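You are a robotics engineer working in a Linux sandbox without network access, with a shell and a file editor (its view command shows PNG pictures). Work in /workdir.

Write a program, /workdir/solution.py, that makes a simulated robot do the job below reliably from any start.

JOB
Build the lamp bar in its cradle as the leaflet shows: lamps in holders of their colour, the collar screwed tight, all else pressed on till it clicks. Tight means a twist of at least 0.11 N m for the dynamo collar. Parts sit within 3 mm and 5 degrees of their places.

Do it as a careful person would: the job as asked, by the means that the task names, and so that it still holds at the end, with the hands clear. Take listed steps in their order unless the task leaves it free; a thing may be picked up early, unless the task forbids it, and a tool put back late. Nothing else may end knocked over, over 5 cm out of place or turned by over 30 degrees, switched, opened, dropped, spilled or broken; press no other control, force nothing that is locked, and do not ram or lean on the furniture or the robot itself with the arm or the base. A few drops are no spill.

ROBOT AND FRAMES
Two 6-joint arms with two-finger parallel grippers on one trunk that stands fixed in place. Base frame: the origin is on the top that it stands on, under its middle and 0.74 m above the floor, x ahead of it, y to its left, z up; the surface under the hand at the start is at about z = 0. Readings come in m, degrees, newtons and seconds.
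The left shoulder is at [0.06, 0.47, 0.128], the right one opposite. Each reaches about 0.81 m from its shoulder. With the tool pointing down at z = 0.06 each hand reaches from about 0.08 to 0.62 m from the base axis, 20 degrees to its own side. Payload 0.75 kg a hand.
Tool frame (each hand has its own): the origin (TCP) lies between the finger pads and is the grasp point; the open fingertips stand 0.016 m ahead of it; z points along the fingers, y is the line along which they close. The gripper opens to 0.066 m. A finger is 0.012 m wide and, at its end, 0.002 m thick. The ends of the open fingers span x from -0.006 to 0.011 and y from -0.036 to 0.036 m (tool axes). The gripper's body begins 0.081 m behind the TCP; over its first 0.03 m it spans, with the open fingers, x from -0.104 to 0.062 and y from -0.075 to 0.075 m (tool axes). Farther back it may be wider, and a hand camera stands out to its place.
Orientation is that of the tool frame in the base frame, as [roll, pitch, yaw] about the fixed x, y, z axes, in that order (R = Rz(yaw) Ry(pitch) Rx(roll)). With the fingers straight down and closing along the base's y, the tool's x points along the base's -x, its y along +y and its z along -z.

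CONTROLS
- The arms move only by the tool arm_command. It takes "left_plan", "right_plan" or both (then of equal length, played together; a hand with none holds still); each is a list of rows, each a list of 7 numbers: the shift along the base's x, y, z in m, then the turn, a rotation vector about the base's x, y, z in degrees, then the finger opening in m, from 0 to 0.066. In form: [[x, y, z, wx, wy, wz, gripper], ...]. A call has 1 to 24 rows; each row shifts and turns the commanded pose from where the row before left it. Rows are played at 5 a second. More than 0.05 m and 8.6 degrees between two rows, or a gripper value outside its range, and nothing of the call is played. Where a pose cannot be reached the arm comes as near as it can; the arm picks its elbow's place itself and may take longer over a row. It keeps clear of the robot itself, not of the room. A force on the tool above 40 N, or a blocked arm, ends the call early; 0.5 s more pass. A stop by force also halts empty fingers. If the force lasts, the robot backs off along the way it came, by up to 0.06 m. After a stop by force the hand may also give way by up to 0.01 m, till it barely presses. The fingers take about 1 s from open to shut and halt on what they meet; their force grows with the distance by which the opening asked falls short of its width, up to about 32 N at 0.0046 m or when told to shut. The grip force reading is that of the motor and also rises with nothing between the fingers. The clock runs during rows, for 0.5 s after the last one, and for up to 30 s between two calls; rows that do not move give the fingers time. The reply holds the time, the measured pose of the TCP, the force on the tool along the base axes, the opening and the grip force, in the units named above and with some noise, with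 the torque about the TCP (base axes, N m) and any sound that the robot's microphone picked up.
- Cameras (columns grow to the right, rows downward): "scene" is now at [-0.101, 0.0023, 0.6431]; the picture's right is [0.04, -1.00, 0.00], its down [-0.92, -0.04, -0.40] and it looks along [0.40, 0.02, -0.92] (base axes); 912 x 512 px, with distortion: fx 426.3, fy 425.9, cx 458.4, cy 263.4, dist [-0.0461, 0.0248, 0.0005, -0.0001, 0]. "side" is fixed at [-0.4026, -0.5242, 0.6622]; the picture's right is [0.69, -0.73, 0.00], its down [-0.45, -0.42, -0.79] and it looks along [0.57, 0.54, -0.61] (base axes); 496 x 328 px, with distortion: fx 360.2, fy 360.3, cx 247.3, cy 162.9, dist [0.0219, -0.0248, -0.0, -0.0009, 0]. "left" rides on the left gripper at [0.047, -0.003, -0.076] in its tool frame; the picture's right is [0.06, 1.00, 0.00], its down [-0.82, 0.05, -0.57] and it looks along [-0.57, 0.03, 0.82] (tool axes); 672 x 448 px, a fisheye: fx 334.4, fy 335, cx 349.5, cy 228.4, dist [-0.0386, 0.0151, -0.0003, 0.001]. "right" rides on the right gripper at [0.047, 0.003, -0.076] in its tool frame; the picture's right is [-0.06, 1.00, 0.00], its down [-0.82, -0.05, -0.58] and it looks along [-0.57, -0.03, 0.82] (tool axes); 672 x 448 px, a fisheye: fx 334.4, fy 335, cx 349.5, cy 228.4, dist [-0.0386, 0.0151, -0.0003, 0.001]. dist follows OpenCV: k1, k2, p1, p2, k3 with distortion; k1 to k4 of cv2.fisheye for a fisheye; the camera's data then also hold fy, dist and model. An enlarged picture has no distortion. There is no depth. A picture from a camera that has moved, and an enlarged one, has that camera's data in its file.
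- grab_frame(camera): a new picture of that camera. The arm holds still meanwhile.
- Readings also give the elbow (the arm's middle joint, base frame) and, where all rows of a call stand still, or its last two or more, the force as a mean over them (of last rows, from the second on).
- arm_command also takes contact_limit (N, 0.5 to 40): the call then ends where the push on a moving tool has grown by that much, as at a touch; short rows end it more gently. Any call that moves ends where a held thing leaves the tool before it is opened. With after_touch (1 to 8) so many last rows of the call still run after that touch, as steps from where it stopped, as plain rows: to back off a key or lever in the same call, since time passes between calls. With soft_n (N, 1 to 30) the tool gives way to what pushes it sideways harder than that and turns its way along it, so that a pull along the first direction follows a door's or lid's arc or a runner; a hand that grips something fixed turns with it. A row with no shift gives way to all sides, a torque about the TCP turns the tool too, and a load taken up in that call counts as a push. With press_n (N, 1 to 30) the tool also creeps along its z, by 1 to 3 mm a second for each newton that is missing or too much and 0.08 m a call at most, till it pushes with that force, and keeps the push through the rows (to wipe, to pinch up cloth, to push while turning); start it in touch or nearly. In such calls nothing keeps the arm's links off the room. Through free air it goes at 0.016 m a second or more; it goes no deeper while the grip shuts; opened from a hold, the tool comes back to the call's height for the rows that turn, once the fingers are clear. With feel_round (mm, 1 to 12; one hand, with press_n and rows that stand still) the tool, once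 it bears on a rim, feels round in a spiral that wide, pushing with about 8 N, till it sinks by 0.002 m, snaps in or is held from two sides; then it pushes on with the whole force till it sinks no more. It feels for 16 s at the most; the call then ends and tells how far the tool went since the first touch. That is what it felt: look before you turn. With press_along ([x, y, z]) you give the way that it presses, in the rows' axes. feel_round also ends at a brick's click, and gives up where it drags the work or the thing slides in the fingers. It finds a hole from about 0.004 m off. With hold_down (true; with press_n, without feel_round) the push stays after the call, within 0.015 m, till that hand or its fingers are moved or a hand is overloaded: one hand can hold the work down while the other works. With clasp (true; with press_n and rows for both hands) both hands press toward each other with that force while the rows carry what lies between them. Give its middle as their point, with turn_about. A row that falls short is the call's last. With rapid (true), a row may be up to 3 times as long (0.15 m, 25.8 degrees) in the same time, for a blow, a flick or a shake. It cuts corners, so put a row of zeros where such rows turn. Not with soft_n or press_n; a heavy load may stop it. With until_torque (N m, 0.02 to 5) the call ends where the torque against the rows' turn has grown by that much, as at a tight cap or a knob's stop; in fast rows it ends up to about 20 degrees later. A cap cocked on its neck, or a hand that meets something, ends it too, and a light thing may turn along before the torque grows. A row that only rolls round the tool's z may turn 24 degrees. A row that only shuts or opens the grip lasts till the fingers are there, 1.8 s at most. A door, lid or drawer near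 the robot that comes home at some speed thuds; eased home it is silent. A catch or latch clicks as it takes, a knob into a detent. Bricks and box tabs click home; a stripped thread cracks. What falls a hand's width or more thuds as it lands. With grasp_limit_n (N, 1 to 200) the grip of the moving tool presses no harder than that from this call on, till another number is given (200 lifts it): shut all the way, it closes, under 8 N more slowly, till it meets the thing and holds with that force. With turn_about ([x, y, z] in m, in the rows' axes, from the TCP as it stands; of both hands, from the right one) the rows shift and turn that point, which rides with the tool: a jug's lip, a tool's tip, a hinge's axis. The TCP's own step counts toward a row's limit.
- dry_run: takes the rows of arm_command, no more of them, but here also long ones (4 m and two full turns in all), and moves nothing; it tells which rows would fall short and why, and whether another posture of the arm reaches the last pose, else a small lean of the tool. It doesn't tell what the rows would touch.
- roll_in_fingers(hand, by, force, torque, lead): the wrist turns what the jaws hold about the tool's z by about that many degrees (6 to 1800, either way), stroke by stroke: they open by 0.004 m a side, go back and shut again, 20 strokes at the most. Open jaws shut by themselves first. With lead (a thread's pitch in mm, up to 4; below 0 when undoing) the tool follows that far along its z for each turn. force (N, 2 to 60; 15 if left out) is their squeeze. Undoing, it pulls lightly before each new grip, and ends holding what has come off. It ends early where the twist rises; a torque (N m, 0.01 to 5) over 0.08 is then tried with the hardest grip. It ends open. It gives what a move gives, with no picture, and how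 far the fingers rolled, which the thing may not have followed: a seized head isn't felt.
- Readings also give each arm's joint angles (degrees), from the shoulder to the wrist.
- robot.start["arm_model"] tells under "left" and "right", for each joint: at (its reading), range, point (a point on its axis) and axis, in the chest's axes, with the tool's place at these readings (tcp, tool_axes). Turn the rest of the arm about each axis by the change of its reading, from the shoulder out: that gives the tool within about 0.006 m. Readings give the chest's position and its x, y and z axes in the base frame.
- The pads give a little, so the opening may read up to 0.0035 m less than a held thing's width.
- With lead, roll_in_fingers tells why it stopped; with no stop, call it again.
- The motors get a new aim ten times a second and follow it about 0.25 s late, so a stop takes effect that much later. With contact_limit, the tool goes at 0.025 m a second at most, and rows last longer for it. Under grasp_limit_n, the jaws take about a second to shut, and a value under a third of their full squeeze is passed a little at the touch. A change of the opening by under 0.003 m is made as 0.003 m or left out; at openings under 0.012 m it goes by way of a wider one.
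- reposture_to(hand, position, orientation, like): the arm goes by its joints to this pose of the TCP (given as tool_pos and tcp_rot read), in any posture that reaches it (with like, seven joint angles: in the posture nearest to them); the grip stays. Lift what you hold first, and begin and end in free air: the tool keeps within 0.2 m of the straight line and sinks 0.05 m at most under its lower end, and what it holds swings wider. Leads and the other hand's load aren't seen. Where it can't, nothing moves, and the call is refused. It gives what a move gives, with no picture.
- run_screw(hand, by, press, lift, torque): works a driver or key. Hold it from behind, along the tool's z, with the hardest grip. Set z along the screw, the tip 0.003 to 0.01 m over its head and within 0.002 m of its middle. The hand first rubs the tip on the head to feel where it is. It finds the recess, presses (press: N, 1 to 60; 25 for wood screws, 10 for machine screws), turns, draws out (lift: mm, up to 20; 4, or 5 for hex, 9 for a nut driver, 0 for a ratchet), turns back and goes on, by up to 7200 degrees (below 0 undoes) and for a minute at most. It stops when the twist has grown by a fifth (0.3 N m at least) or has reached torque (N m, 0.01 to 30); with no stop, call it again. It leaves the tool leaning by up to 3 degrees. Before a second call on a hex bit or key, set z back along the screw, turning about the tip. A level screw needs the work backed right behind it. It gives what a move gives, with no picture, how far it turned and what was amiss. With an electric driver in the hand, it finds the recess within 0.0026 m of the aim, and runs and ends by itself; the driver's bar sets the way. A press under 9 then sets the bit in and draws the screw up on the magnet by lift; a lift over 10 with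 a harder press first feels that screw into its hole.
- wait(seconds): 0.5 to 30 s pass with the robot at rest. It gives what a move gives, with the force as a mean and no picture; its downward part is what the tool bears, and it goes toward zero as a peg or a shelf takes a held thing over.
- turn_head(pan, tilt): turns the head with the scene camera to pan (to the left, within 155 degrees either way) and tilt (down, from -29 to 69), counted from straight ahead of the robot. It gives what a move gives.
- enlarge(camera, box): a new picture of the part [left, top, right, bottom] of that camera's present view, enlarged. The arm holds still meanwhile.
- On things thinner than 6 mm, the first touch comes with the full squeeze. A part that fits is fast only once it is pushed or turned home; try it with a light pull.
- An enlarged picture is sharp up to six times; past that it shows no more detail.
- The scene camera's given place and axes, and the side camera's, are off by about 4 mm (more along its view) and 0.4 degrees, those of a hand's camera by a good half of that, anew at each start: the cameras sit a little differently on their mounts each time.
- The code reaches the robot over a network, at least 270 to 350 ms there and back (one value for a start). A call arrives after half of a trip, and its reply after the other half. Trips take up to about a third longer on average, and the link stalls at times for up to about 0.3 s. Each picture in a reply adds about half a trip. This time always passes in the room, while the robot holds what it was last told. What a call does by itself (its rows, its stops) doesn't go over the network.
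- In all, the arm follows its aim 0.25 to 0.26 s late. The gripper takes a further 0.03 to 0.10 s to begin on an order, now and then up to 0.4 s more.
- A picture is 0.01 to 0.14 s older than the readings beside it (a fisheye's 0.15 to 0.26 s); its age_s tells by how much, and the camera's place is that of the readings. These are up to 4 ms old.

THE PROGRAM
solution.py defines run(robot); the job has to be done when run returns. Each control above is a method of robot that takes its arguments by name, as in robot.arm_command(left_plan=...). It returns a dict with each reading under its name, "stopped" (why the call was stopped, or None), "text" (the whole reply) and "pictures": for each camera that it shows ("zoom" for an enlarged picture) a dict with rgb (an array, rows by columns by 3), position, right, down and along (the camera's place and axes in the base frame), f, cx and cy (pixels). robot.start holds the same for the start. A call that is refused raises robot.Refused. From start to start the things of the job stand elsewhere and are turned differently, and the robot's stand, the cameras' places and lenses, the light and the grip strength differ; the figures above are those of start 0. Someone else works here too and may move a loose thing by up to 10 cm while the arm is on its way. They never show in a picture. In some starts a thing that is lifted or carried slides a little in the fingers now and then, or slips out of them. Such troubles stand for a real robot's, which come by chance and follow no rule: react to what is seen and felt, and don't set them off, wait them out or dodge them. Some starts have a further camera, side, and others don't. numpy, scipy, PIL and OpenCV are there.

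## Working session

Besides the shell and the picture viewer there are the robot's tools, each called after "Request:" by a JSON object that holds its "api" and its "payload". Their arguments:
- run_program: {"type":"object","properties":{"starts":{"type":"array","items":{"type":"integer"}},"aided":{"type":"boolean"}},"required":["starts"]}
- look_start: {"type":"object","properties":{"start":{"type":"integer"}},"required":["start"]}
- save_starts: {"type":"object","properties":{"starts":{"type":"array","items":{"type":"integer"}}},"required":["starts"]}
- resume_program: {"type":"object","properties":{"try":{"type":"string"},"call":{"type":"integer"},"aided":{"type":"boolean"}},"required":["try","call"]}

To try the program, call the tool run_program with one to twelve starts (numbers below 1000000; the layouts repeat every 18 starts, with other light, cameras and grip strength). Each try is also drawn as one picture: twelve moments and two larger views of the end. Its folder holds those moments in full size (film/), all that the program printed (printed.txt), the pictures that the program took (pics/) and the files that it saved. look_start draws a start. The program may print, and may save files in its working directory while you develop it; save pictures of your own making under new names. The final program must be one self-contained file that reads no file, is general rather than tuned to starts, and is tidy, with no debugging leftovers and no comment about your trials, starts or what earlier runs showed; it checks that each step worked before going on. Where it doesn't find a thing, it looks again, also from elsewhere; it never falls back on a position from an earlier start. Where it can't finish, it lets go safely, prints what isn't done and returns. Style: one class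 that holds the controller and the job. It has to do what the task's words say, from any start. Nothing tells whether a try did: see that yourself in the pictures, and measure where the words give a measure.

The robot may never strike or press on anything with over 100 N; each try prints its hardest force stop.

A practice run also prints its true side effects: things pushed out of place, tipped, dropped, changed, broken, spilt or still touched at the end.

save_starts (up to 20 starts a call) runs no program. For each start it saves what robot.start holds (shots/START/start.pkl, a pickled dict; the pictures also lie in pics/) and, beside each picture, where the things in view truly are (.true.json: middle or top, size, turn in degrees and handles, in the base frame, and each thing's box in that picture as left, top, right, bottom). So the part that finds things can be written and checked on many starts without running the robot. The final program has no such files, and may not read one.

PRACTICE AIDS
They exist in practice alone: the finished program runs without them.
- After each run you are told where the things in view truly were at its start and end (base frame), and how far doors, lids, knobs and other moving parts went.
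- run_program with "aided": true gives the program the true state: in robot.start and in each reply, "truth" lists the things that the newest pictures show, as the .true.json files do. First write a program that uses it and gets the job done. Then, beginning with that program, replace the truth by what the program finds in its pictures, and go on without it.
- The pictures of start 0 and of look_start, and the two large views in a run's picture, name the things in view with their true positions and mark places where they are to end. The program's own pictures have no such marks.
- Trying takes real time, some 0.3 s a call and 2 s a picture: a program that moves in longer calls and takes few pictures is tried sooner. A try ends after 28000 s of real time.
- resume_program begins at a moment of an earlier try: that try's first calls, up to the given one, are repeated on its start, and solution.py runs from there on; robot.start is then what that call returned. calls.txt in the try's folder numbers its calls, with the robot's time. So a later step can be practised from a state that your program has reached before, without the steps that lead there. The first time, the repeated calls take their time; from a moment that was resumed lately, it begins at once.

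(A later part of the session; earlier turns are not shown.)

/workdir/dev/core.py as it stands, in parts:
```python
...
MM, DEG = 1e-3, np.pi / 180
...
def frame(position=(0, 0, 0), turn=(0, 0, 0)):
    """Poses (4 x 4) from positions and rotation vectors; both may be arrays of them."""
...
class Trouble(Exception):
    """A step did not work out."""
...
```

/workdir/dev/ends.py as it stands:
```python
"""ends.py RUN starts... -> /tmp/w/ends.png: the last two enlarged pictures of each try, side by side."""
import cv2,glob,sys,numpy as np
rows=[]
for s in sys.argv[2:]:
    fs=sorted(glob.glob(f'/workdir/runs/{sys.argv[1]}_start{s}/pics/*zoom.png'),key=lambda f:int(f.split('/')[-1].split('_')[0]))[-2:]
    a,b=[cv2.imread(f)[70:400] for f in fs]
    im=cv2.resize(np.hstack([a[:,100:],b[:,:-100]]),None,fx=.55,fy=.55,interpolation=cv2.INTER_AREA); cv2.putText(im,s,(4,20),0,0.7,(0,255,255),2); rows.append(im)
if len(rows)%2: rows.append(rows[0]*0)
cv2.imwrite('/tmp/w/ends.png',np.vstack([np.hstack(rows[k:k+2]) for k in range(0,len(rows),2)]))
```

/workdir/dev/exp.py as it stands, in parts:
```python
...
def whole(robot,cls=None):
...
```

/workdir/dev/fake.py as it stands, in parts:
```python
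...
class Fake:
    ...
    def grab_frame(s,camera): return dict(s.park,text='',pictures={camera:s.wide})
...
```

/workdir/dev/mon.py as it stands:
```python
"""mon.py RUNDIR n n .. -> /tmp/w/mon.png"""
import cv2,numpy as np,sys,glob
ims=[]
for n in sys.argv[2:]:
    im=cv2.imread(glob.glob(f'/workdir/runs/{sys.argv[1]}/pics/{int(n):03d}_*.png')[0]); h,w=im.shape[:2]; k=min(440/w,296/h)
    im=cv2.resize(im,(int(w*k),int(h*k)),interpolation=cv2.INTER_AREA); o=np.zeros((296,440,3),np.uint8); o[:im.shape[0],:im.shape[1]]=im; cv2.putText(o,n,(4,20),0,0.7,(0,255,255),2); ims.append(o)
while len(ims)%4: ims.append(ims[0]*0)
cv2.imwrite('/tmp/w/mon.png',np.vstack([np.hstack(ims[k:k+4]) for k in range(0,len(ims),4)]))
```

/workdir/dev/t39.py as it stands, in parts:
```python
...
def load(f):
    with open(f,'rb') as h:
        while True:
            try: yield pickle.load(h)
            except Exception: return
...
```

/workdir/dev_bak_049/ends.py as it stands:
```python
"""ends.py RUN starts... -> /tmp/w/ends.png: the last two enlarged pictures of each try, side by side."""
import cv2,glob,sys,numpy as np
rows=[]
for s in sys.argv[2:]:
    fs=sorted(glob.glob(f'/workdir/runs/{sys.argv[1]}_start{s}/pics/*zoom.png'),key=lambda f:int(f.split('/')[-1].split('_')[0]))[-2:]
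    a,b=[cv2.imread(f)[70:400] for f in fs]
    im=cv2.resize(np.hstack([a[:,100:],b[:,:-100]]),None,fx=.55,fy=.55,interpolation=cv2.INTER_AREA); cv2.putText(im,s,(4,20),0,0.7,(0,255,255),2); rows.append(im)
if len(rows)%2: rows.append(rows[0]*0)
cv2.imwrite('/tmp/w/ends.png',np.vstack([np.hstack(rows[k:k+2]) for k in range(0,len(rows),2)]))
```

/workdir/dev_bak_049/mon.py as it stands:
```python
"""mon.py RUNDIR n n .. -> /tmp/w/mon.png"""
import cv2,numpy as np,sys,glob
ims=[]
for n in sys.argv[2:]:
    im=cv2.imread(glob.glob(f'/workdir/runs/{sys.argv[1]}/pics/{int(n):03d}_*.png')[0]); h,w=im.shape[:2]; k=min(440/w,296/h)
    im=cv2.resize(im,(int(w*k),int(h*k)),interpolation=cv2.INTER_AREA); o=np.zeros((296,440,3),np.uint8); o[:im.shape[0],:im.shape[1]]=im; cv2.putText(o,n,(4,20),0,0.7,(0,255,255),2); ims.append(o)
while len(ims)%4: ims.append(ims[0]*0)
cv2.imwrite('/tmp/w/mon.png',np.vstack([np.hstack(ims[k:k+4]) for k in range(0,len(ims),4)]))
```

Request:
{"api": "run_program", "payload": {"starts": [170,188,168,172,175,177,178,179,162,163,166,171]}}

```text
start 170: the program ran to its end; ended at 1598 s after 804 calls; force stops 0; side effects: none; picture: runs/050_start170/film.png
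truly, at the start (base frame, m): dynamo middle [0.178, -0.064, 0.012], turned -105.0 degrees; dynamo collar middle [0.185, -0.17, 0.025], turned 149.0 degrees; blinker block middle [0.194, -0.259, 0.007], turned -61.0 degrees; red lamp middle [0.171, 0.196, 0.007], turned -116.0 degrees; green lamp middle [0.038, 0.202, 0.007], turned 30.0 degrees; yellow lamp middle [0.283, 0.311, 0.007], turned 116.0 degrees; yellow lamp middle [0.07, 0.29, 0.007], turned 95.0 degrees; green lamp middle [0.314, -0.132, 0.007], turned 34.0 degrees; red lamp middle [0.193, 0.011, 0.007], turned 92.0 degrees; lamp lens middle [0.334, 0.103, 0.012], turned -112.0 degrees; lamp lens middle [0.33, 0.164, 0.012], turned -53.0 degrees; lamp lens middle [0.295, 0.215, 0.018], turned 5.0 degrees; lamp lens middle [0.117, 0.208, 0.012], turned -115.0 degrees; lamp lens middle [0.318, -0.002, 0.012], turned -123.0 degrees; lamp lens middle [0.231, 0.352, 0.012], turned -180.0 degrees; propeller middle [0.279, -0.439, 0.008], turned 80.0 degrees
truly, at the end (base frame, m): dynamo middle [0.12, -0.014, 0.06], turned -91.0 degrees; dynamo collar middle [0.12, -0.014, 0.045], turned -143.0 degrees; blinker block middle [0.12, -0.064, 0.031], turned -91.0 degrees; red lamp middle [0.12, 0.151, 0.034], turned 105.0 degrees; green lamp middle [0.12, 0.111, 0.034], turned 87.0 degrees; yellow lamp middle [0.12, 0.071, 0.034], turned 77.0 degrees; yellow lamp middle [0.12, -0.099, 0.034], turned 0.0 degrees; green lamp middle [0.119, -0.139, 0.034], turned -91.0 degrees; red lamp middle [0.119, -0.179, 0.034], turned -92.0 degrees; lamp lens middle [0.12, 0.071, 0.039], turned 74.0 degrees; lamp lens middle [0.119, -0.179, 0.039], turned -124.0 degrees; lamp lens middle [0.12, 0.111, 0.039], turned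 89.0 degrees; lamp lens middle [0.119, -0.139, 0.039], turned -105.0 degrees; lamp lens middle [0.12, -0.099, 0.039], turned -15.0 degrees; lamp lens middle [0.12, 0.151, 0.039], turned 45.0 degrees; propeller middle [0.126, -0.028, 0.076], turned 30.0 degrees
lens: the lens is not where it was
The lamp bar is built.

start 188: the program ran to its end; ended at 1451 s after 714 calls; force stops 0; side effects: none; picture: runs/050_start188/film.png
truly, at the start (base frame, m): dynamo middle [0.178, -0.064, 0.012], turned -105.0 degrees; dynamo collar middle [0.185, -0.17, 0.025], turned 149.0 degrees; blinker block middle [0.194, -0.259, 0.007], turned -61.0 degrees; red lamp middle [0.171, 0.196, 0.007], turned -116.0 degrees; green lamp middle [0.038, 0.202, 0.007], turned 30.0 degrees; yellow lamp middle [0.283, 0.311, 0.007], turned 116.0 degrees; yellow lamp middle [0.07, 0.29, 0.007], turned 95.0 degrees; green lamp middle [0.314, -0.132, 0.007], turned 34.0 degrees; red lamp middle [0.193, 0.011, 0.007], turned 92.0 degrees; lamp lens middle [0.334, 0.103, 0.012], turned -112.0 degrees; lamp lens middle [0.329, 0.164, 0.012], turned -53.0 degrees; lamp lens middle [0.295, 0.215, 0.018], turned 5.0 degrees; lamp lens middle [0.117, 0.208, 0.012], turned -115.0 degrees; lamp lens middle [0.318, -0.002, 0.012], turned -123.0 degrees; lamp lens middle [0.231, 0.352, 0.012], turned -180.0 degrees; propeller middle [0.279, -0.439, 0.008], turned 80.0 degrees
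truly, at the end (base frame, m): dynamo middle [0.121, -0.014, 0.06], turned -89.0 degrees; dynamo collar middle [0.12, -0.013, 0.045], turned -147.0 degrees; blinker block middle [0.121, -0.063, 0.031], turned -91.0 degrees; red lamp middle [0.12, 0.151, 0.034], turned 103.0 degrees; green lamp middle [0.12, 0.111, 0.034], turned 70.0 degrees; yellow lamp middle [0.12, 0.071, 0.034], turned 90.0 degrees; yellow lamp middle [0.121, -0.098, 0.034], turned 0.0 degrees; green lamp middle [0.121, -0.138, 0.034], turned -121.0 degrees; red lamp middle [0.121, -0.178, 0.034], turned -93.0 degrees; lamp lens middle [0.12, 0.072, 0.039], turned -17.0 degrees; lamp lens middle [0.121, -0.178, 0.039], turned -122.0 degrees; lamp lens middle [0.12, 0.112, 0.039], turned 90.0 degrees; lamp lens middle [0.121, -0.138, 0.039], turned -105.0 degrees; lamp lens middle [0.121, -0.098, 0.039], turned -15.0 degrees; lamp lens middle [0.12, 0.152, 0.039], turned 120.0 degrees; propeller middle [0.127, -0.028, 0.076], turned 30.0 degrees
blinker: the blinker is not where it was
The lamp bar is built.

start 168: the program ran to its end; ended at 1501 s after 752 calls; force stops 0; side effects: none; picture: runs/050_start168/film.png
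truly, at the start (base frame, m): dynamo middle [0.298, -0.121, 0.012], turned -91.0 degrees; dynamo collar middle [0.315, -0.043, 0.021], turned -93.0 degrees; blinker block middle [0.19, -0.257, 0.007], turned 90.0 degrees; red lamp middle [0.335, 0.024, 0.007], turned -162.0 degrees; green lamp middle [0.205, 0.357, 0.007], turned 167.0 degrees; yellow lamp middle [0.328, 0.153, 0.007], turned -135.0 degrees; yellow lamp middle [0.116, 0.331, 0.007], turned -15.0 degrees; green lamp middle [0.322, 0.326, 0.007], turned -166.0 degrees; red lamp middle [0.103, 0.224, 0.007], turned 126.0 degrees; lamp lens middle [0.165, 0.236, 0.012], turned 164.0 degrees; lamp lens middle [0.029, 0.309, 0.012], turned -59.0 degrees; lamp lens middle [0.168, 0.198, 0.013], turned 140.0 degrees; lamp lens middle [0.174, 0.111, 0.012], turned 140.0 degrees; lamp lens middle [0.418, 0.283, 0.012], turned -61.0 degrees; lamp lens middle [0.285, 0.255, 0.018], turned -76.0 degrees; propeller middle [0.308, -0.344, 0.008], turned -113.0 degrees
truly, at the end (base frame, m): dynamo middle [0.12, -0.013, 0.06], turned -91.0 degrees; dynamo collar middle [0.12, -0.013, 0.045], turned -82.0 degrees; blinker block middle [0.12, -0.063, 0.031], turned -90.0 degrees; red lamp middle [0.12, 0.151, 0.035], turned 106.0 degrees; green lamp middle [0.12, 0.111, 0.034], turned 115.0 degrees; yellow lamp middle [0.12, -0.098, 0.034], turned -121.0 degrees; yellow lamp middle [0.12, 0.071, 0.034], turned 64.0 degrees; green lamp middle [0.12, -0.138, 0.034], turned 30.0 degrees; red lamp middle [0.12, -0.178, 0.034], turned -118.0 degrees; lamp lens middle [0.12, 0.112, 0.039], turned 89.0 degrees; lamp lens middle [0.12, 0.152, 0.039], turned 105.0 degrees; lamp lens middle [0.12, 0.072, 0.039],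 turned 102.0 degrees; lamp lens middle [0.12, -0.098, 0.039], turned -106.0 degrees; lamp lens middle [0.12, -0.138, 0.039], turned -89.0 degrees; lamp lens middle [0.12, -0.178, 0.039], turned -90.0 degrees; propeller middle [0.126, -0.028, 0.077], turned 29.0 degrees
dynamo: the dynamo cannot be fitted as it is held
propeller: the propeller is not where it was
The lamp bar is built.

start 172: the program ran to its end; ended at 1567 s after 764 calls; force stops 1, the hardest at 40 N; side effects: none; picture: runs/050_start172/film.png
truly, at the start (base frame, m): dynamo middle [0.396, -0.137, 0.012], turned -44.0 degrees; dynamo collar middle [0.42, -0.059, 0.021], turned -84.0 degrees; blinker block middle [0.41, -0.294, 0.007], turned 72.0 degrees; red lamp middle [0.425, 0.245, 0.007], turned 166.0 degrees; green lamp middle [0.268, 0.306, 0.007], turned -175.0 degrees; yellow lamp middle [0.433, 0.187, 0.007], turned 92.0 degrees; yellow lamp middle [0.262, 0.398, 0.007], turned -173.0 degrees; green lamp middle [0.496, 0.262, 0.007], turned 138.0 degrees; red lamp middle [0.351, 0.12, 0.013], turned 2.0 degrees; lamp lens middle [0.397, 0.306, 0.012], turned 107.0 degrees; lamp lens middle [0.434, 0.08, 0.012], turned -78.0 degrees; lamp lens middle [0.28, 0.03, 0.012], turned 132.0 degrees; lamp lens middle [0.374, 0.377, 0.012], turned 144.0 degrees; lamp lens middle [0.361, 0.029, 0.018], turned -108.0 degrees; lamp lens middle [0.211, 0.249, 0.012], turned 130.0 degrees; propeller middle [0.23, -0.417, 0.008], turned -155.0 degrees
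truly, at the end (base frame, m): dynamo middle [0.22, -0.014, 0.06], turned -88.0 degrees; dynamo collar middle [0.22, -0.014, 0.045], turned -47.0 degrees; blinker block middle [0.22, -0.064, 0.031], turned -91.0 degrees; red lamp middle [0.22, 0.151, 0.034], turned 128.0 degrees; green lamp middle [0.22, 0.111, 0.034], turned 106.0 degrees; yellow lamp middle [0.221, -0.098, 0.034], turned -105.0 degrees; yellow lamp middle [0.22, 0.071, 0.034], turned 89.0 degrees; green lamp middle [0.221, -0.139, 0.034], turned -136.0 degrees; red lamp middle [0.221, -0.178, 0.034], turned -163.0 degrees; lamp lens middle [0.22, 0.071, 0.039], turned 106.0 degrees; lamp lens middle [0.22, -0.139, 0.039], turned -124.0 degrees; lamp lens middle [0.221, -0.179, 0.039], turned -92.0 degrees; lamp lens middle [0.22, 0.111, 0.039], turned 90.0 degrees; lamp lens middle [0.22, -0.099, 0.039], turned -89.0 degrees; lamp lens middle [0.22, 0.151, 0.039], turned 120.0 degrees; propeller middle [0.23, -0.001, 0.076], turned 150.0 degrees
dynamo: stopped in row 11 (right hand): the force on the tool passed its limit at 40 N (the readings are from after the stop); the commanded pose is now the measured one
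The lamp bar is built.

start 175: the program ran to its end; ended at 1485 s after 746 calls; force stops 0; side effects: none; picture: runs/050_start175/film.png
truly, at the start (base frame, m): dynamo middle [0.316, -0.302, 0.012], turned -46.0 degrees; dynamo collar middle [0.279, -0.215, 0.025], turned 163.0 degrees; blinker block middle [0.365, -0.389, 0.007], turned 28.0 degrees; red lamp middle [0.293, 0.143, 0.008], turned -136.0 degrees; green lamp middle [0.431, 0.032, 0.007], turned -59.0 degrees; yellow lamp middle [0.431, -0.085, 0.007], turned -85.0 degrees; yellow lamp middle [0.376, 0.133, 0.013], turned -135.0 degrees; green lamp middle [0.473, 0.301, 0.007], turned 41.0 degrees; red lamp middle [0.298, 0.007, 0.007], turned -155.0 degrees; lamp lens middle [0.356, 0.046, 0.018], turned -148.0 degrees; lamp lens middle [0.284, 0.208, 0.015], turned -165.0 degrees; lamp lens middle [0.393, 0.327, 0.012], turned 12.0 degrees; lamp lens middle [0.238, 0.299, 0.012], turned 74.0 degrees; lamp lens middle [0.166, 0.228, 0.012], turned -4.0 degrees; lamp lens middle [0.43, 0.205, 0.012], turned 164.0 degrees; propeller middle [0.093, -0.239, 0.008], turned -52.0 degrees
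truly, at the end (base frame, m): dynamo middle [0.22, -0.014, 0.06], turned -91.0 degrees; dynamo collar middle [0.22, -0.014, 0.045], turned -133.0 degrees; blinker block middle [0.22, -0.064, 0.031], turned -90.0 degrees; red lamp middle [0.221, -0.178, 0.034], turned -136.0 degrees; green lamp middle [0.221, -0.139, 0.034], turned 163.0 degrees; yellow lamp middle [0.22, 0.071, 0.034], turned 101.0 degrees; yellow lamp middle [0.221, -0.098, 0.034], turned -105.0 degrees; green lamp middle [0.22, 0.111, 0.034], turned 90.0 degrees; red lamp middle [0.219, 0.151, 0.034], turned 119.0 degrees; lamp lens middle [0.221, -0.099, 0.039], turned -89.0 degrees; lamp lens middle [0.221, -0.139, 0.039], turned -91.0 degrees; lamp lens middle [0.221, -0.179, 0.039], turned -121.0 degrees; lamp lens middle [0.22, 0.111, 0.039], turned 91.0 degrees; lamp lens middle [0.22, 0.071, 0.039], turned 74.0 degrees; lamp lens middle [0.219, 0.151, 0.039], turned 120.0 degrees; propeller middle [0.23, -0.001, 0.076], turned 150.0 degrees
The lamp bar is built.

start 177: the program ran to its end; ended at 1342 s after 653 calls; force stops 0; side effects: none; picture: runs/050_start177/film.png
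truly, at the start (base frame, m): dynamo middle [0.142, -0.258, 0.012], turned 89.0 degrees; dynamo collar middle [0.352, -0.256, 0.025], turned 23.0 degrees; blinker block middle [0.194, -0.355, 0.007], turned -168.0 degrees; red lamp middle [0.326, 0.34, 0.007], turned 146.0 degrees; green lamp middle [0.544, 0.245, 0.007], turned -159.0 degrees; yellow lamp middle [0.424, -0.132, 0.007], turned -102.0 degrees; yellow lamp middle [0.277, -0.012, 0.007], turned -81.0 degrees; green lamp middle [0.352, 0.169, 0.013], turned -89.0 degrees; red lamp middle [0.248, 0.233, 0.007], turned -102.0 degrees; lamp lens middle [0.406, -0.035, 0.012], turned 42.0 degrees; lamp lens middle [0.263, 0.318, 0.012], turned 124.0 degrees; lamp lens middle [0.431, 0.139, 0.012], turned -107.0 degrees; lamp lens middle [0.416, -0.274, 0.012], turned -80.0 degrees; lamp lens middle [0.393, 0.252, 0.018], turned -18.0 degrees; lamp lens middle [0.424, 0.042, 0.013], turned 0.0 degrees; propeller middle [0.22, -0.4, 0.008], turned 24.0 degrees
truly, at the end (base frame, m): dynamo middle [0.221, -0.014, 0.06], turned -89.0 degrees; dynamo collar middle [0.22, -0.014, 0.045], turned 8.0 degrees; blinker block middle [0.22, -0.064, 0.031], turned -91.0 degrees; red lamp middle [0.221, -0.179, 0.034], turned -106.0 degrees; green lamp middle [0.221, -0.139, 0.034], turned -138.0 degrees; yellow lamp middle [0.22, 0.071, 0.034], turned -177.0 degrees; yellow lamp middle [0.221, -0.099, 0.034], turned -137.0 degrees; green lamp middle [0.22, 0.111, 0.034], turned 74.0 degrees; red lamp middle [0.22, 0.151, 0.034], turned 93.0 degrees; lamp lens middle [0.22, -0.139, 0.039], turned -106.0 degrees; lamp lens middle [0.22, 0.151, 0.039], turned 1.0 degrees; lamp lens middle [0.22, 0.071, 0.039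], turned -1.0 degrees; lamp lens middle [0.22, -0.099, 0.039], turned -107.0 degrees; lamp lens middle [0.22, -0.179, 0.039], turned -120.0 degrees; lamp lens middle [0.22, 0.111, 0.039], turned -173.0 degrees; propeller middle [0.227, -0.029, 0.076], turned 30.0 degrees
The lamp bar is built.

start 178: the program ran to its end; ended at 1468 s after 680 calls; force stops 0; side effects: none; picture: runs/050_start178/film.png
truly, at the start (base frame, m): dynamo middle [0.334, -0.34, 0.012], turned -35.0 degrees; dynamo collar middle [0.424, -0.147, 0.021], turned -162.0 degrees; blinker block middle [0.397, -0.198, 0.007], turned 92.0 degrees; red lamp middle [0.267, 0.071, 0.007], turned 2.0 degrees; green lamp middle [0.157, 0.301, 0.007], turned 176.0 degrees; yellow lamp middle [0.503, 0.304, 0.007], turned -159.0 degrees; yellow lamp middle [0.269, 0.163, 0.007], turned 71.0 degrees; green lamp middle [0.423, -0.096, 0.007], turned 16.0 degrees; red lamp middle [0.247, 0.228, 0.007], turned -71.0 degrees; lamp lens middle [0.402, 0.3, 0.012], turned 89.0 degrees; lamp lens middle [0.39, 0.13, 0.018], turned 43.0 degrees; lamp lens middle [0.278, 0.126, 0.012], turned -91.0 degrees; lamp lens middle [0.256, 0.38, 0.012], turned 28.0 degrees; lamp lens middle [0.343, 0.37, 0.012], turned -146.0 degrees; lamp lens middle [0.273, 0.014, 0.012], turned -163.0 degrees; propeller middle [0.08, -0.181, 0.008], turned -155.0 degrees
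truly, at the end (base frame, m): dynamo middle [0.22, -0.014, 0.06], turned -89.0 degrees; dynamo collar middle [0.22, -0.014, 0.045], turned -117.0 degrees; blinker block middle [0.22, -0.064, 0.031], turned -90.0 degrees; red lamp middle [0.22, -0.179, 0.034], turned 14.0 degrees; green lamp middle [0.22, 0.111, 0.035], turned 90.0 degrees; yellow lamp middle [0.22, -0.099, 0.034], turned -120.0 degrees; yellow lamp middle [0.22, 0.071, 0.034], turned 91.0 degrees; green lamp middle [0.22, -0.139, 0.034], turned -108.0 degrees; red lamp middle [0.22, 0.151, 0.034], turned 105.0 degrees; lamp lens middle [0.22, 0.071, 0.039], turned 105.0 degrees; lamp lens middle [0.22, -0.139, 0.039], turned -105.0 degrees; lamp lens middle [0.22, -0.179, 0.039], turned -122.0 degrees; lamp lens middle [0.22, 0.111, 0.039], turned 105.0 degrees; lamp lens middle [0.22, 0.151, 0.039], turned 120.0 degrees; lamp lens middle [0.22, -0.099, 0.039], turned 27.0 degrees; propeller middle [0.204, -0.012, 0.076], turned -89.0 degrees
The lamp bar is built.

start 179: the program ran to its end; ended at 1486 s after 758 calls; force stops 0; side effects: none; picture: runs/050_start179/film.png
truly, at the start (base frame, m): dynamo middle [0.327, 0.06, 0.012], turned 72.0 degrees; dynamo collar middle [0.415, -0.219, 0.021], turned -177.0 degrees; blinker block middle [0.153, -0.241, 0.007], turned -144.0 degrees; red lamp middle [0.308, 0.269, 0.013], turned -177.0 degrees; green lamp middle [0.18, 0.384, 0.007], turned -80.0 degrees; yellow lamp middle [0.241, 0.303, 0.008], turned 113.0 degrees; yellow lamp middle [0.234, 0.071, 0.007], turned -87.0 degrees; green lamp middle [0.36, 0.395, 0.007], turned -32.0 degrees; red lamp middle [0.382, 0.082, 0.007], turned -6.0 degrees;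 lamp lens middle [0.309, 0.187, 0.018], turned -105.0 degrees; lamp lens middle [0.175, 0.278, 0.012], turned 34.0 degrees; lamp lens middle [0.375, 0.2, 0.012], turned -28.0 degrees; lamp lens middle [0.394, 0.288, 0.012], turned -125.0 degrees; lamp lens middle [0.181, 0.334, 0.012], turned 21.0 degrees; lamp lens middle [0.23, 0.194, 0.012], turned -140.0 degrees; propeller middle [0.223, -0.325, 0.008], turned -41.0 degrees
truly, at the end (base frame, m): dynamo middle [0.17, 0.036, 0.06], turned 90.0 degrees; dynamo collar middle [0.17, 0.036, 0.045], turned -86.0 degrees; blinker block middle [0.17, -0.014, 0.031], turned -90.0 degrees; red lamp middle [0.17, 0.201, 0.034], turned 90.0 degrees; green lamp middle [0.171, 0.161, 0.034], turned 104.0 degrees; yellow lamp middle [0.17, 0.121, 0.034], turned 180.0 degrees; yellow lamp middle [0.17, -0.049, 0.034], turned -120.0 degrees; green lamp middle [0.17, -0.089, 0.034], turned -90.0 degrees; red lamp middle [0.17, -0.129, 0.034], turned -90.0 degrees; lamp lens middle [0.17, -0.129, 0.039], turned -44.0 degrees; lamp lens middle [0.17, 0.161, 0.039], turned 90.0 degrees; lamp lens middle [0.17, -0.049, 0.039], turned -105.0 degrees; lamp lens middle [0.17, 0.201, 0.039], turned 75.0 degrees; lamp lens middle [0.17, 0.121, 0.039], turned 105.0 degrees; lamp lens middle [0.17, -0.089, 0.039], turned -105.0 degrees; propeller middle [0.155, 0.038, 0.076], turned -91.0 degrees
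The lamp bar is built.

start 162: the program ran to its end; ended at 1502 s after 718 calls; force stops 0; side effects: none; picture: runs/050_start162/film.png
truly, at the start (base frame, m): dynamo middle [0.286, -0.333, 0.012], turned -116.0 degrees; dynamo collar middle [0.322, -0.232, 0.021], turned 105.0 degrees; blinker block middle [0.218, -0.125, 0.012], turned 50.0 degrees; red lamp middle [0.377, -0.019, 0.007], turned -158.0 degrees; green lamp middle [0.383, 0.028, 0.007], turned -51.0 degrees; yellow lamp middle [0.305, 0.321, 0.013], turned 18.0 degrees; yellow lamp middle [0.379, 0.221, 0.007], turned 155.0 degrees; green lamp middle [0.319, 0.383, 0.007], turned -101.0 degrees; red lamp middle [0.239, 0.114, 0.007], turned -145.0 degrees; lamp lens middle [0.378, 0.094, 0.012], turned -107.0 degrees; lamp lens middle [0.144, 0.267, 0.012], turned 90.0 degrees; lamp lens middle [0.239, 0.441, 0.012], turned -38.0 degrees; lamp lens middle [0.256, 0.374, 0.012], turned -89.0 degrees; lamp lens middle [0.368, 0.437, 0.012], turned -124.0 degrees; lamp lens middle [0.23, 0.203, 0.012], turned 125.0 degrees; propeller middle [0.047, -0.3, 0.008], turned -71.0 degrees
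truly, at the end (base frame, m): dynamo middle [0.17, 0.037, 0.06], turned -91.0 degrees; dynamo collar middle [0.17, 0.037, 0.045], turned 156.0 degrees; blinker block middle [0.17, -0.013, 0.031], turned -90.0 degrees; red lamp middle [0.169, 0.202, 0.034], turned -20.0 degrees; green lamp middle [0.17, -0.088, 0.034], turned -90.0 degrees; yellow lamp middle [0.17, -0.048, 0.034], turned -90.0 degrees; yellow lamp middle [0.169, 0.122, 0.034], turned 92.0 degrees; green lamp middle [0.169, 0.161, 0.034], turned 100.0 degrees; red lamp middle [0.17, -0.128, 0.034], turned 89.0 degrees; lamp lens middle [0.169, 0.162, 0.039], turned 90.0 degrees; lamp lens middle [0.17, -0.128, 0.039], turned -78.0 degrees; lamp lens middle [0.169, 0.202, 0.039], turned 90.0 degrees; lamp lens middle [0.169, 0.122, 0.039], turned 106.0 degrees; lamp lens middle [0.17, -0.048, 0.039], turned -103.0 degrees; lamp lens middle [0.17, -0.088, 0.039], turned -107.0 degrees; propeller middle [0.179, 0.049, 0.076], turned 150.0 degrees
The lamp bar is built.

start 163: the program ran to its end; ended at 1470 s after 704 calls; force stops 0; side effects: none; picture: runs/050_start163/film.png
truly, at the start (base frame, m): dynamo middle [0.306, -0.232, 0.012], turned -177.0 degrees; dynamo collar middle [0.503, -0.215, 0.021], turned -159.0 degrees; blinker block middle [0.365, -0.398, 0.007], turned -11.0 degrees; red lamp middle [0.349, 0.367, 0.007], turned 80.0 degrees; green lamp middle [0.336, 0.118, 0.007], turned -111.0 degrees; yellow lamp middle [0.31, 0.305, 0.007], turned -173.0 degrees; yellow lamp middle [0.463, 0.016, 0.007], turned 68.0 degrees; green lamp middle [0.498, 0.165, 0.007], turned 53.0 degrees; red lamp middle [0.255, 0.278, 0.007], turned 153.0 degrees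; lamp lens middle [0.341, 0.178, 0.013], turned -171.0 degrees; lamp lens middle [0.46, 0.434, 0.012], turned 120.0 degrees; lamp lens middle [0.432, 0.134, 0.018], turned -65.0 degrees; lamp lens middle [0.471, -0.128, 0.012], turned 30.0 degrees; lamp lens middle [0.225, 0.408, 0.012], turned -82.0 degrees; lamp lens middle [0.479, -0.04, 0.012], turned -107.0 degrees; propeller middle [0.291, -0.37, 0.008], turned 151.0 degrees
truly, at the end (base frame, m): dynamo middle [0.27, 0.037, 0.06], turned -91.0 degrees; dynamo collar middle [0.27, 0.037, 0.045], turned -83.0 degrees; blinker block middle [0.27, -0.013, 0.031], turned 90.0 degrees; red lamp middle [0.27, 0.202, 0.034], turned 106.0 degrees; green lamp middle [0.27, 0.162, 0.034], turned 106.0 degrees; yellow lamp middle [0.27, 0.122, 0.034], turned 106.0 degrees; yellow lamp middle [0.27, -0.048, 0.034], turned -120.0 degrees; green lamp middle [0.271, -0.088, 0.034], turned -62.0 degrees; red lamp middle [0.271, -0.128, 0.034], turned -119.0 degrees; lamp lens middle [0.27, 0.122, 0.039], turned -89.0 degrees; lamp lens middle [0.27, 0.202, 0.039], turned 120.0 degrees; lamp lens middle [0.271, -0.128, 0.039], turned -118.0 degrees; lamp lens middle [0.271, -0.088, 0.039], turned -90.0 degrees; lamp lens middle [0.27, 0.162, 0.039], turned 106.0 degrees; lamp lens middle [0.27, -0.048, 0.039], turned -90.0 degrees; propeller middle [0.28, 0.049, 0.076], turned 150.0 degrees
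The lamp bar is built.

start 166: the program ran to its end; ended at 1410 s after 730 calls; force stops 0; side effects: none; picture: runs/050_start166/film.png
truly, at the start (base frame, m): dynamo middle [0.228, -0.049, 0.012], turned -159.0 degrees; dynamo collar middle [0.341, -0.136, 0.021], turned -62.0 degrees; blinker block middle [0.222, -0.381, 0.007], turned 121.0 degrees; red lamp middle [0.358, -0.068, 0.007], turned 15.0 degrees; green lamp middle [0.4, 0.321, 0.007], turned -59.0 degrees; yellow lamp middle [0.235, 0.138, 0.007], turned -47.0 degrees; yellow lamp middle [0.369, 0.184, 0.007], turned -131.0 degrees; green lamp middle [0.138, 0.282, 0.007], turned -79.0 degrees; red lamp middle [0.383, 0.114, 0.007], turned -5.0 degrees; lamp lens middle [0.348, 0.244, 0.018], turned 12.0 degrees; lamp lens middle [0.074, 0.161, 0.012], turned 118.0 degrees; lamp lens middle [0.431, 0.376, 0.012], turned 150.0 degrees; lamp lens middle [0.307, 0.057, 0.015], turned -137.0 degrees; lamp lens middle [0.224, 0.189, 0.012], turned 75.0 degrees; lamp lens middle [0.353, -0.228, 0.012], turned -174.0 degrees; propeller middle [0.225, -0.344, 0.008], turned -83.0 degrees
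truly, at the end (base frame, m): dynamo middle [0.17, 0.036, 0.06], turned 90.0 degrees; dynamo collar middle [0.17, 0.036, 0.045], turned -31.0 degrees; blinker block middle [0.17, -0.014, 0.031], turned -90.0 degrees; red lamp middle [0.17, -0.129, 0.034], turned -121.0 degrees; green lamp middle [0.17, -0.088, 0.034], turned 27.0 degrees; yellow lamp middle [0.17, 0.121, 0.034], turned -31.0 degrees; yellow lamp middle [0.17, -0.049, 0.034], turned -1.0 degrees; green lamp middle [0.17, 0.161, 0.034], turned 104.0 degrees; red lamp middle [0.17, 0.201, 0.034], turned 88.0 degrees; lamp lens middle [0.17, 0.161, 0.039], turned 106.0 degrees; lamp lens middle [0.17, 0.121, 0.039], turned 105.0 degrees; lamp lens middle [0.17, 0.201, 0.039], turned 135.0 degrees; lamp lens middle [0.17, -0.089, 0.039], turned -45.0 degrees; lamp lens middle [0.17, -0.129, 0.039], turned -75.0 degrees; lamp lens middle [0.17, -0.049, 0.039], turned -107.0 degrees; propeller middle [0.154, 0.039, 0.076], turned -91.0 degrees
dynamo: stopped in row 1 (right hand): the held thing left the tool; the commanded pose is now the measured one
The lamp bar is built.

start 171: the program ran to its end; ended at 1544 s after 728 calls; force stops 0; side effects: none; picture: runs/050_start171/film.png
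truly, at the start (base frame, m): dynamo middle [0.445, -0.007, 0.012], turned -11.0 degrees; dynamo collar middle [0.43, -0.158, 0.026], turned -65.0 degrees; blinker block middle [0.399, -0.314, 0.007], turned 117.0 degrees; red lamp middle [0.42, 0.328, 0.013], turned -158.0 degrees; green lamp middle [0.226, 0.324, 0.007], turned 157.0 degrees; yellow lamp middle [0.29, 0.345, 0.007], turned -45.0 degrees; yellow lamp middle [0.398, 0.23, 0.013], turned 151.0 degrees; green lamp middle [0.429, 0.152, 0.013], turned 106.0 degrees; red lamp middle [0.376, 0.469, 0.007], turned 78.0 degrees; lamp lens middle [0.272, 0.257, 0.012], turned 46.0 degrees; lamp lens middle [0.481, 0.188, 0.012], turned -17.0 degrees; lamp lens middle [0.543, 0.287, 0.012], turned 32.0 degrees; lamp lens middle [0.196, 0.218, 0.012], turned -119.0 degrees; lamp lens middle [0.508, 0.395, 0.012], turned 82.0 degrees; lamp lens middle [0.367, 0.387, 0.012], turned -36.0 degrees; propeller middle [0.203, -0.321, 0.008], turned 134.0 degrees
truly, at the end (base frame, m): dynamo middle [0.27, 0.036, 0.06], turned 90.0 degrees; dynamo collar middle [0.27, 0.036, 0.045], turned -87.0 degrees; blinker block middle [0.27, -0.014, 0.031], turned 89.0 degrees; red lamp middle [0.27, -0.129, 0.034], turned -76.0 degrees; green lamp middle [0.27, -0.089, 0.034], turned -92.0 degrees; yellow lamp middle [0.27, 0.121, 0.034], turned 119.0 degrees; yellow lamp middle [0.27, -0.049, 0.034], turned -59.0 degrees; green lamp middle [0.27, 0.161, 0.034], turned 90.0 degrees; red lamp middle [0.27, 0.201, 0.034], turned 107.0 degrees; lamp lens middle [0.27, 0.161, 0.039], turned 90.0 degrees; lamp lens middle [0.27, -0.049, 0.039], turned -91.0 degrees; lamp lens middle [0.27, -0.089, 0.039], turned -87.0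 degrees; lamp lens middle [0.27, 0.121, 0.039], turned 106.0 degrees; lamp lens middle [0.27, -0.129, 0.039], turned -119.0 degrees; lamp lens middle [0.27, 0.201, 0.039], turned 120.0 degrees; propeller middle [0.276, 0.021, 0.076], turned 30.0 degrees
The lamp bar is built.
```

```bash
cd /workdir/dev; export OMP_NUM_THREADS=1; python ends.py 050 170 188 168 172 175 177 178 179 162 163 166 171; ls ../runs/050_start172/pics/*.json | sed 's/.*\///' | awk -F_ '$1>50 && $1<200' | tr '\n' ' '; sed -n 55,150p ../runs/050_start172/calls.txt | awk '{printf "%s:%s:%s ", $1,$2,substr($4,1,5)} END{print ""}'
```

```text
054_right.json 057_right.json 060_right.json 063_right.json 065_right.json 069_right.json 073_right.json 079_zoom.json 096_zoom.json 117_scene.json 118_zoom.json 119_zoom.json 120_zoom.json 121_zoom.json 122_zoom.json 123_zoom.json 124_zoom.json 125_scene.json 126_zoom.json 130_zoom.json 140_zoom.json 143_zoom.json 144_zoom.json 145_right.json 161_zoom.json 168_zoom.json 170_zoom.json 171_right.json 55:129.9:arm_c 56:133.8:arm_c 57:134.3:grab_ 58:140.6:arm_c 59:142.3:arm_c 60:158.8:arm_c 61:159.2:enlar 62:161.0:arm_c 63:162.3:arm_c 64:163.7:arm_c 65:165.1:arm_c 66:166.6:arm_c 67:171.1:arm_c 68:172.5:arm_c 69:173.6:arm_c 70:174.7:arm_c 71:175.8:arm_c 72:176.9:arm_c 73:178.1:arm_c 74:179.6:arm_c 75:192.1:arm_c 76:192.5:enlar 77:198.3:arm_c 78:199.6:arm_c 79:200.8:arm_c 80:202.4:arm_c 81:203.9:arm_c 82:206.9:arm_c 83:208.0:arm_c 84:209.5:arm_c 85:213.8:arm_c 86:215.1:arm_c 87:216.2:arm_c 88:217.3:arm_c 89:218.4:arm_c 90:219.4:arm_c 91:220.7:arm_c 92:222.2:arm_c 93:226.3:arm_c 94:226.8:grab_ 95:227.9:enlar 96:228.5:enlar 97:229.2:enlar 98:229.8:enlar 99:230.9:enlar 100:231.7:enlar 101:232.6:enlar 102:233.7:grab_ 103:234.3:enlar 104:244.3:arm_c 105:246.8:arm_c 106:247.2:enlar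 107:249.4:arm_c 108:250.9:arm_c 109:252.1:arm_c 110:253.6:arm_c 111:255.3:arm_c 112:257.3:arm_c 113:258.7:repos 114:261.3:arm_c 115:261.7:enlar 116:267.9:arm_c 117:269.6:arm_c 118:270.0:enlar 119:270.6:enlar 120:271.3:grab_ 121:274.3:arm_c 122:275.3:arm_c 123:276.6:arm_c 124:277.9:arm_c 125:279.6:arm_c 126:281.1:arm_c 127:282.5:arm_c 128:284.1:arm_c 129:285.5:arm_c 130:287.0:arm_c 131:289.3:arm_c 132:290.7:repos 133:293.9:arm_c 134:294.4:enlar 135:296.9:arm_c 136:298.1:arm_c 137:299.2:arm_c 138:301.2:arm_c 139:302.7:arm_c 140:305.7:arm_c 141:306.2:enlar 142:306.9:enlar 143:307.6:grab_ 144:310.2:arm_c 145:311.5:arm_c 146:312.6:arm_c 147:313.7:arm_c 148:314.8:arm_c 149:316.0:arm_c 150:317.1:arm_c 
```

View /tmp/w/ends.png

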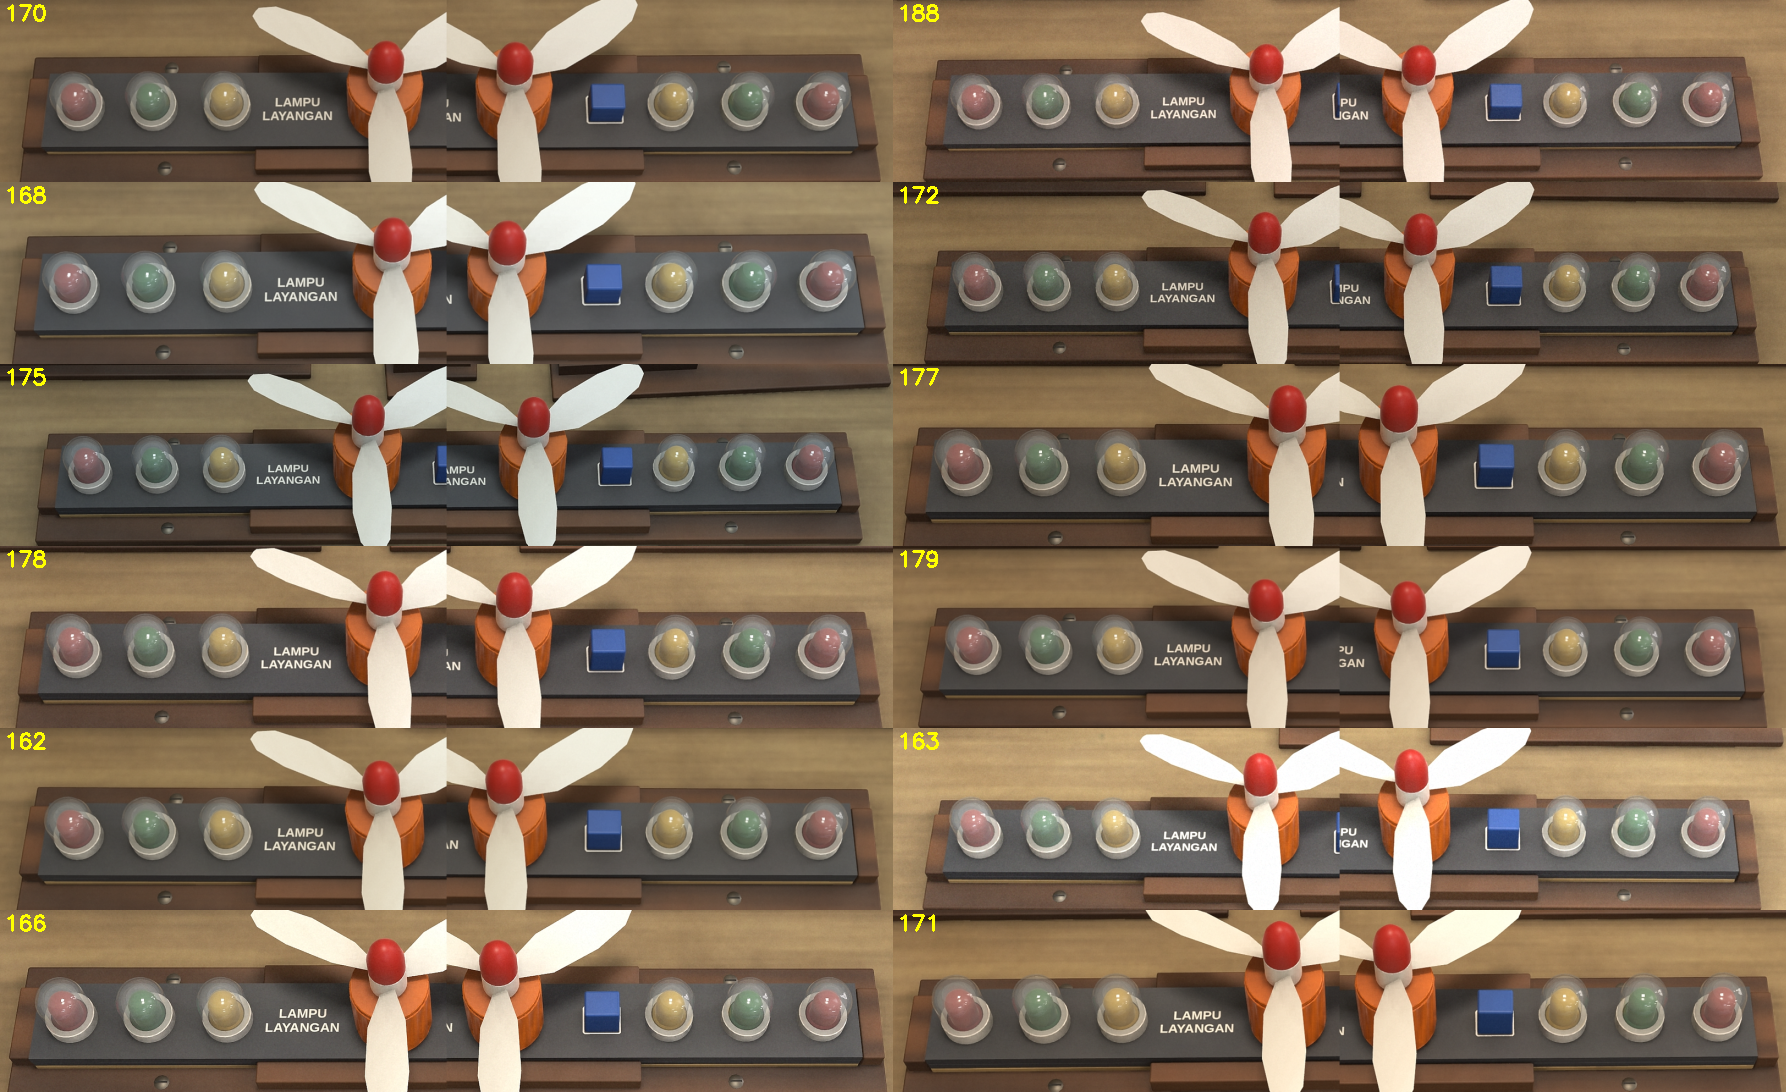

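```bash
cd /workdir; cat > solution.py <<'E'
def run(robot):
    s = robot.start
    print({k: v for k, v in s.items() if k.startswith("right_") or k in ("clock", "stopped")})
    print(s["text"][:200])
    for c in ("scene", "right"):
        robot.grab_frame(camera=c)
    try:
        robot.grab_frame(camera="side")
    except Exception as e:
        print(e)
E
cd dev; python - <<'E'
from exp import *
import json
def cam(f):
    d=json.load(open(f)); R=Rotation.from_matrix(np.column_stack([d['right'],d['down'],d['along']])); return frame(d['position'],R.as_rotvec())
for n in '079_zoom','096_zoom','126_zoom','130_zoom':
    C=cam(f'/workdir/runs/050_start172/pics/{n}.json'); print(n,C[:3,3]*1000,C[:3,2])
E
```

```text
079_zoom [196.1 -92.8 130.2] [-0.53  0.17 -0.83]
096_zoom [ 392.4 -137.9  146.4] [-0.27  0.06 -0.96]
126_zoom [-96.3  -0.1 647.1] [ 0.45 -0.   -0.89]
130_zoom [  51.  -161.6  143.5] [-0.08 -0.03 -1.  ]
```

Request:
{"api": "resume_program", "payload": {"try": "050_start172", "call": 82}}

```text
start 172: the program ran to its end; ended at 209 s after 3 calls; force stops 1, the hardest at 40 N; side effects: nl dynamo is still touched; picture: runs/051_start172/film.png
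truly, at the start (base frame, m): dynamo middle [0.396, -0.137, 0.012], turned -44.0 degrees; dynamo collar middle [0.42, -0.059, 0.021], turned -84.0 degrees; blinker block middle [0.41, -0.294, 0.007], turned 72.0 degrees; red lamp middle [0.425, 0.245, 0.007], turned 166.0 degrees; green lamp middle [0.268, 0.306, 0.007], turned -175.0 degrees; yellow lamp middle [0.433, 0.187, 0.007], turned 92.0 degrees; yellow lamp middle [0.262, 0.398, 0.007], turned -173.0 degrees; green lamp middle [0.496, 0.262, 0.007], turned 138.0 degrees; red lamp middle [0.351, 0.12, 0.013], turned 2.0 degrees; lamp lens middle [0.397, 0.306, 0.012], turned 107.0 degrees; lamp lens middle [0.434, 0.08, 0.012], turned -78.0 degrees; lamp lens middle [0.28, 0.03, 0.012], turned 132.0 degrees; lamp lens middle [0.374, 0.377, 0.012], turned 144.0 degrees; lamp lens middle [0.361, 0.029, 0.018], turned -108.0 degrees; lamp lens middle [0.211, 0.249, 0.012], turned 130.0 degrees; propeller middle [0.23, -0.417, 0.008], turned -155.0 degrees
truly, at the end (base frame, m): dynamo middle [0.38, -0.243, 0.013], turned -39.0 degrees; dynamo collar middle [0.42, -0.059, 0.021], turned -84.0 degrees; blinker block middle [0.41, -0.294, 0.007], turned 72.0 degrees; red lamp middle [0.425, 0.245, 0.007], turned 166.0 degrees; green lamp middle [0.268, 0.306, 0.007], turned -175.0 degrees; yellow lamp middle [0.433, 0.187, 0.007], turned 92.0 degrees; yellow lamp middle [0.262, 0.398, 0.007], turned -173.0 degrees; green lamp middle [0.496, 0.262, 0.007], turned 138.0 degrees; red lamp middle [0.351, 0.12, 0.013], turned 2.0 degrees; lamp lens middle [0.397, 0.306, 0.012], turned 107.0 degrees; lamp lens middle [0.434, 0.08, 0.012], turned -78.0 degrees; lamp lens middle [0.28, 0.03, 0.012], turned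 132.0 degrees; lamp lens middle [0.374, 0.377, 0.012], turned 144.0 degrees; lamp lens middle [0.361, 0.029, 0.018], turned -108.0 degrees; lamp lens middle [0.211, 0.249, 0.012], turned 130.0 degrees; propeller middle [0.23, -0.417, 0.008], turned -155.0 degrees
{'stopped': 'stopped in row 11 (right hand): the force on the tool passed its limit at 40 N (the readings are from after the stop); the commanded pose is now the measured one', 'clock': 206.9, 'right_tool_pos': [0.3722, -0.2265, 0.019], 'right_tcp_rot': [160.4, 4.3, -56.3], 'right_force': [2.3, 0.8, 3.3], 'right_wrist_torque': [-0.1, 0.04, -0.04], 'right_gripper_width': 0.0226, 'right_grip_force': 33.2, 'right_joint angles': [35.6, 30.3, 0.0, 89.8, 4.7, 79.5, -90.6], 'right_elbow': [0.2252, -0.3518, 0.3573]}
clock: 206.9
left_tool_pos: [0.3657, 0.4438, 0.2897]
left_tcp_rot: [-179.6, 10.5, 175.3]
left_force: [-0.2, -0.1, 0.0]
left_wrist_torque: [-0.01, 0.0, -0.04]
left_gripper_width: 0.066
left_grip_force:
```

```bash
cd /workdir; cp solution.py dev/probe.py; cp solution_050.py solution.py; ls -dt runs/* | head -1; ls $(ls -dt runs/* | head -1)/pics | tail -8
```

```text
runs/051_start172
107_scene.json
107_scene.png
108_right.json
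108_right.png
109_side.json
109_side.png
```

```bash
cd /workdir/dev; python mon.py 051_start172 79 96 107 109; cat > sol_dyn.py <<'E'
import sys
sys.path.insert(0, '/workdir/dev')
from exp import *


class Short(Dev):
    def route(self, hand, start, goal, opening, load=None):
        path = super().route(hand, start, goal, opening, load)
        print('  route', self.robot.n, hand, start / DEG, 'aim', self.aim[hand] / DEG, '->', None if path is None else np.array(path) / DEG)
        return path

    def install(self, kind, seat):
        if kind != 'dynamo':
            raise Trouble('practice ends here')
        super().install(kind, seat)


def run(robot):
    whole(robot, Short)
E
cp sol_dyn.py ../solution.py
```

```text
Traceback (most recent call last):
  File "/workdir/dev/mon.py", line 5, in <module>
    im=cv2.imread(glob.glob(f'/workdir/runs/{sys.argv[1]}/pics/{int(n):03d}_*.png')[0]); h,w=im.shape[:2]; k=min(440/w,296/h)
                  ~~~~~~~~~~~~~~~~~~~~~~~~~~~~~~~~~~~~~~~~~~~~~~~~~~~~~~~~~~~~~~~~~^^^
IndexError: list index out of range
```

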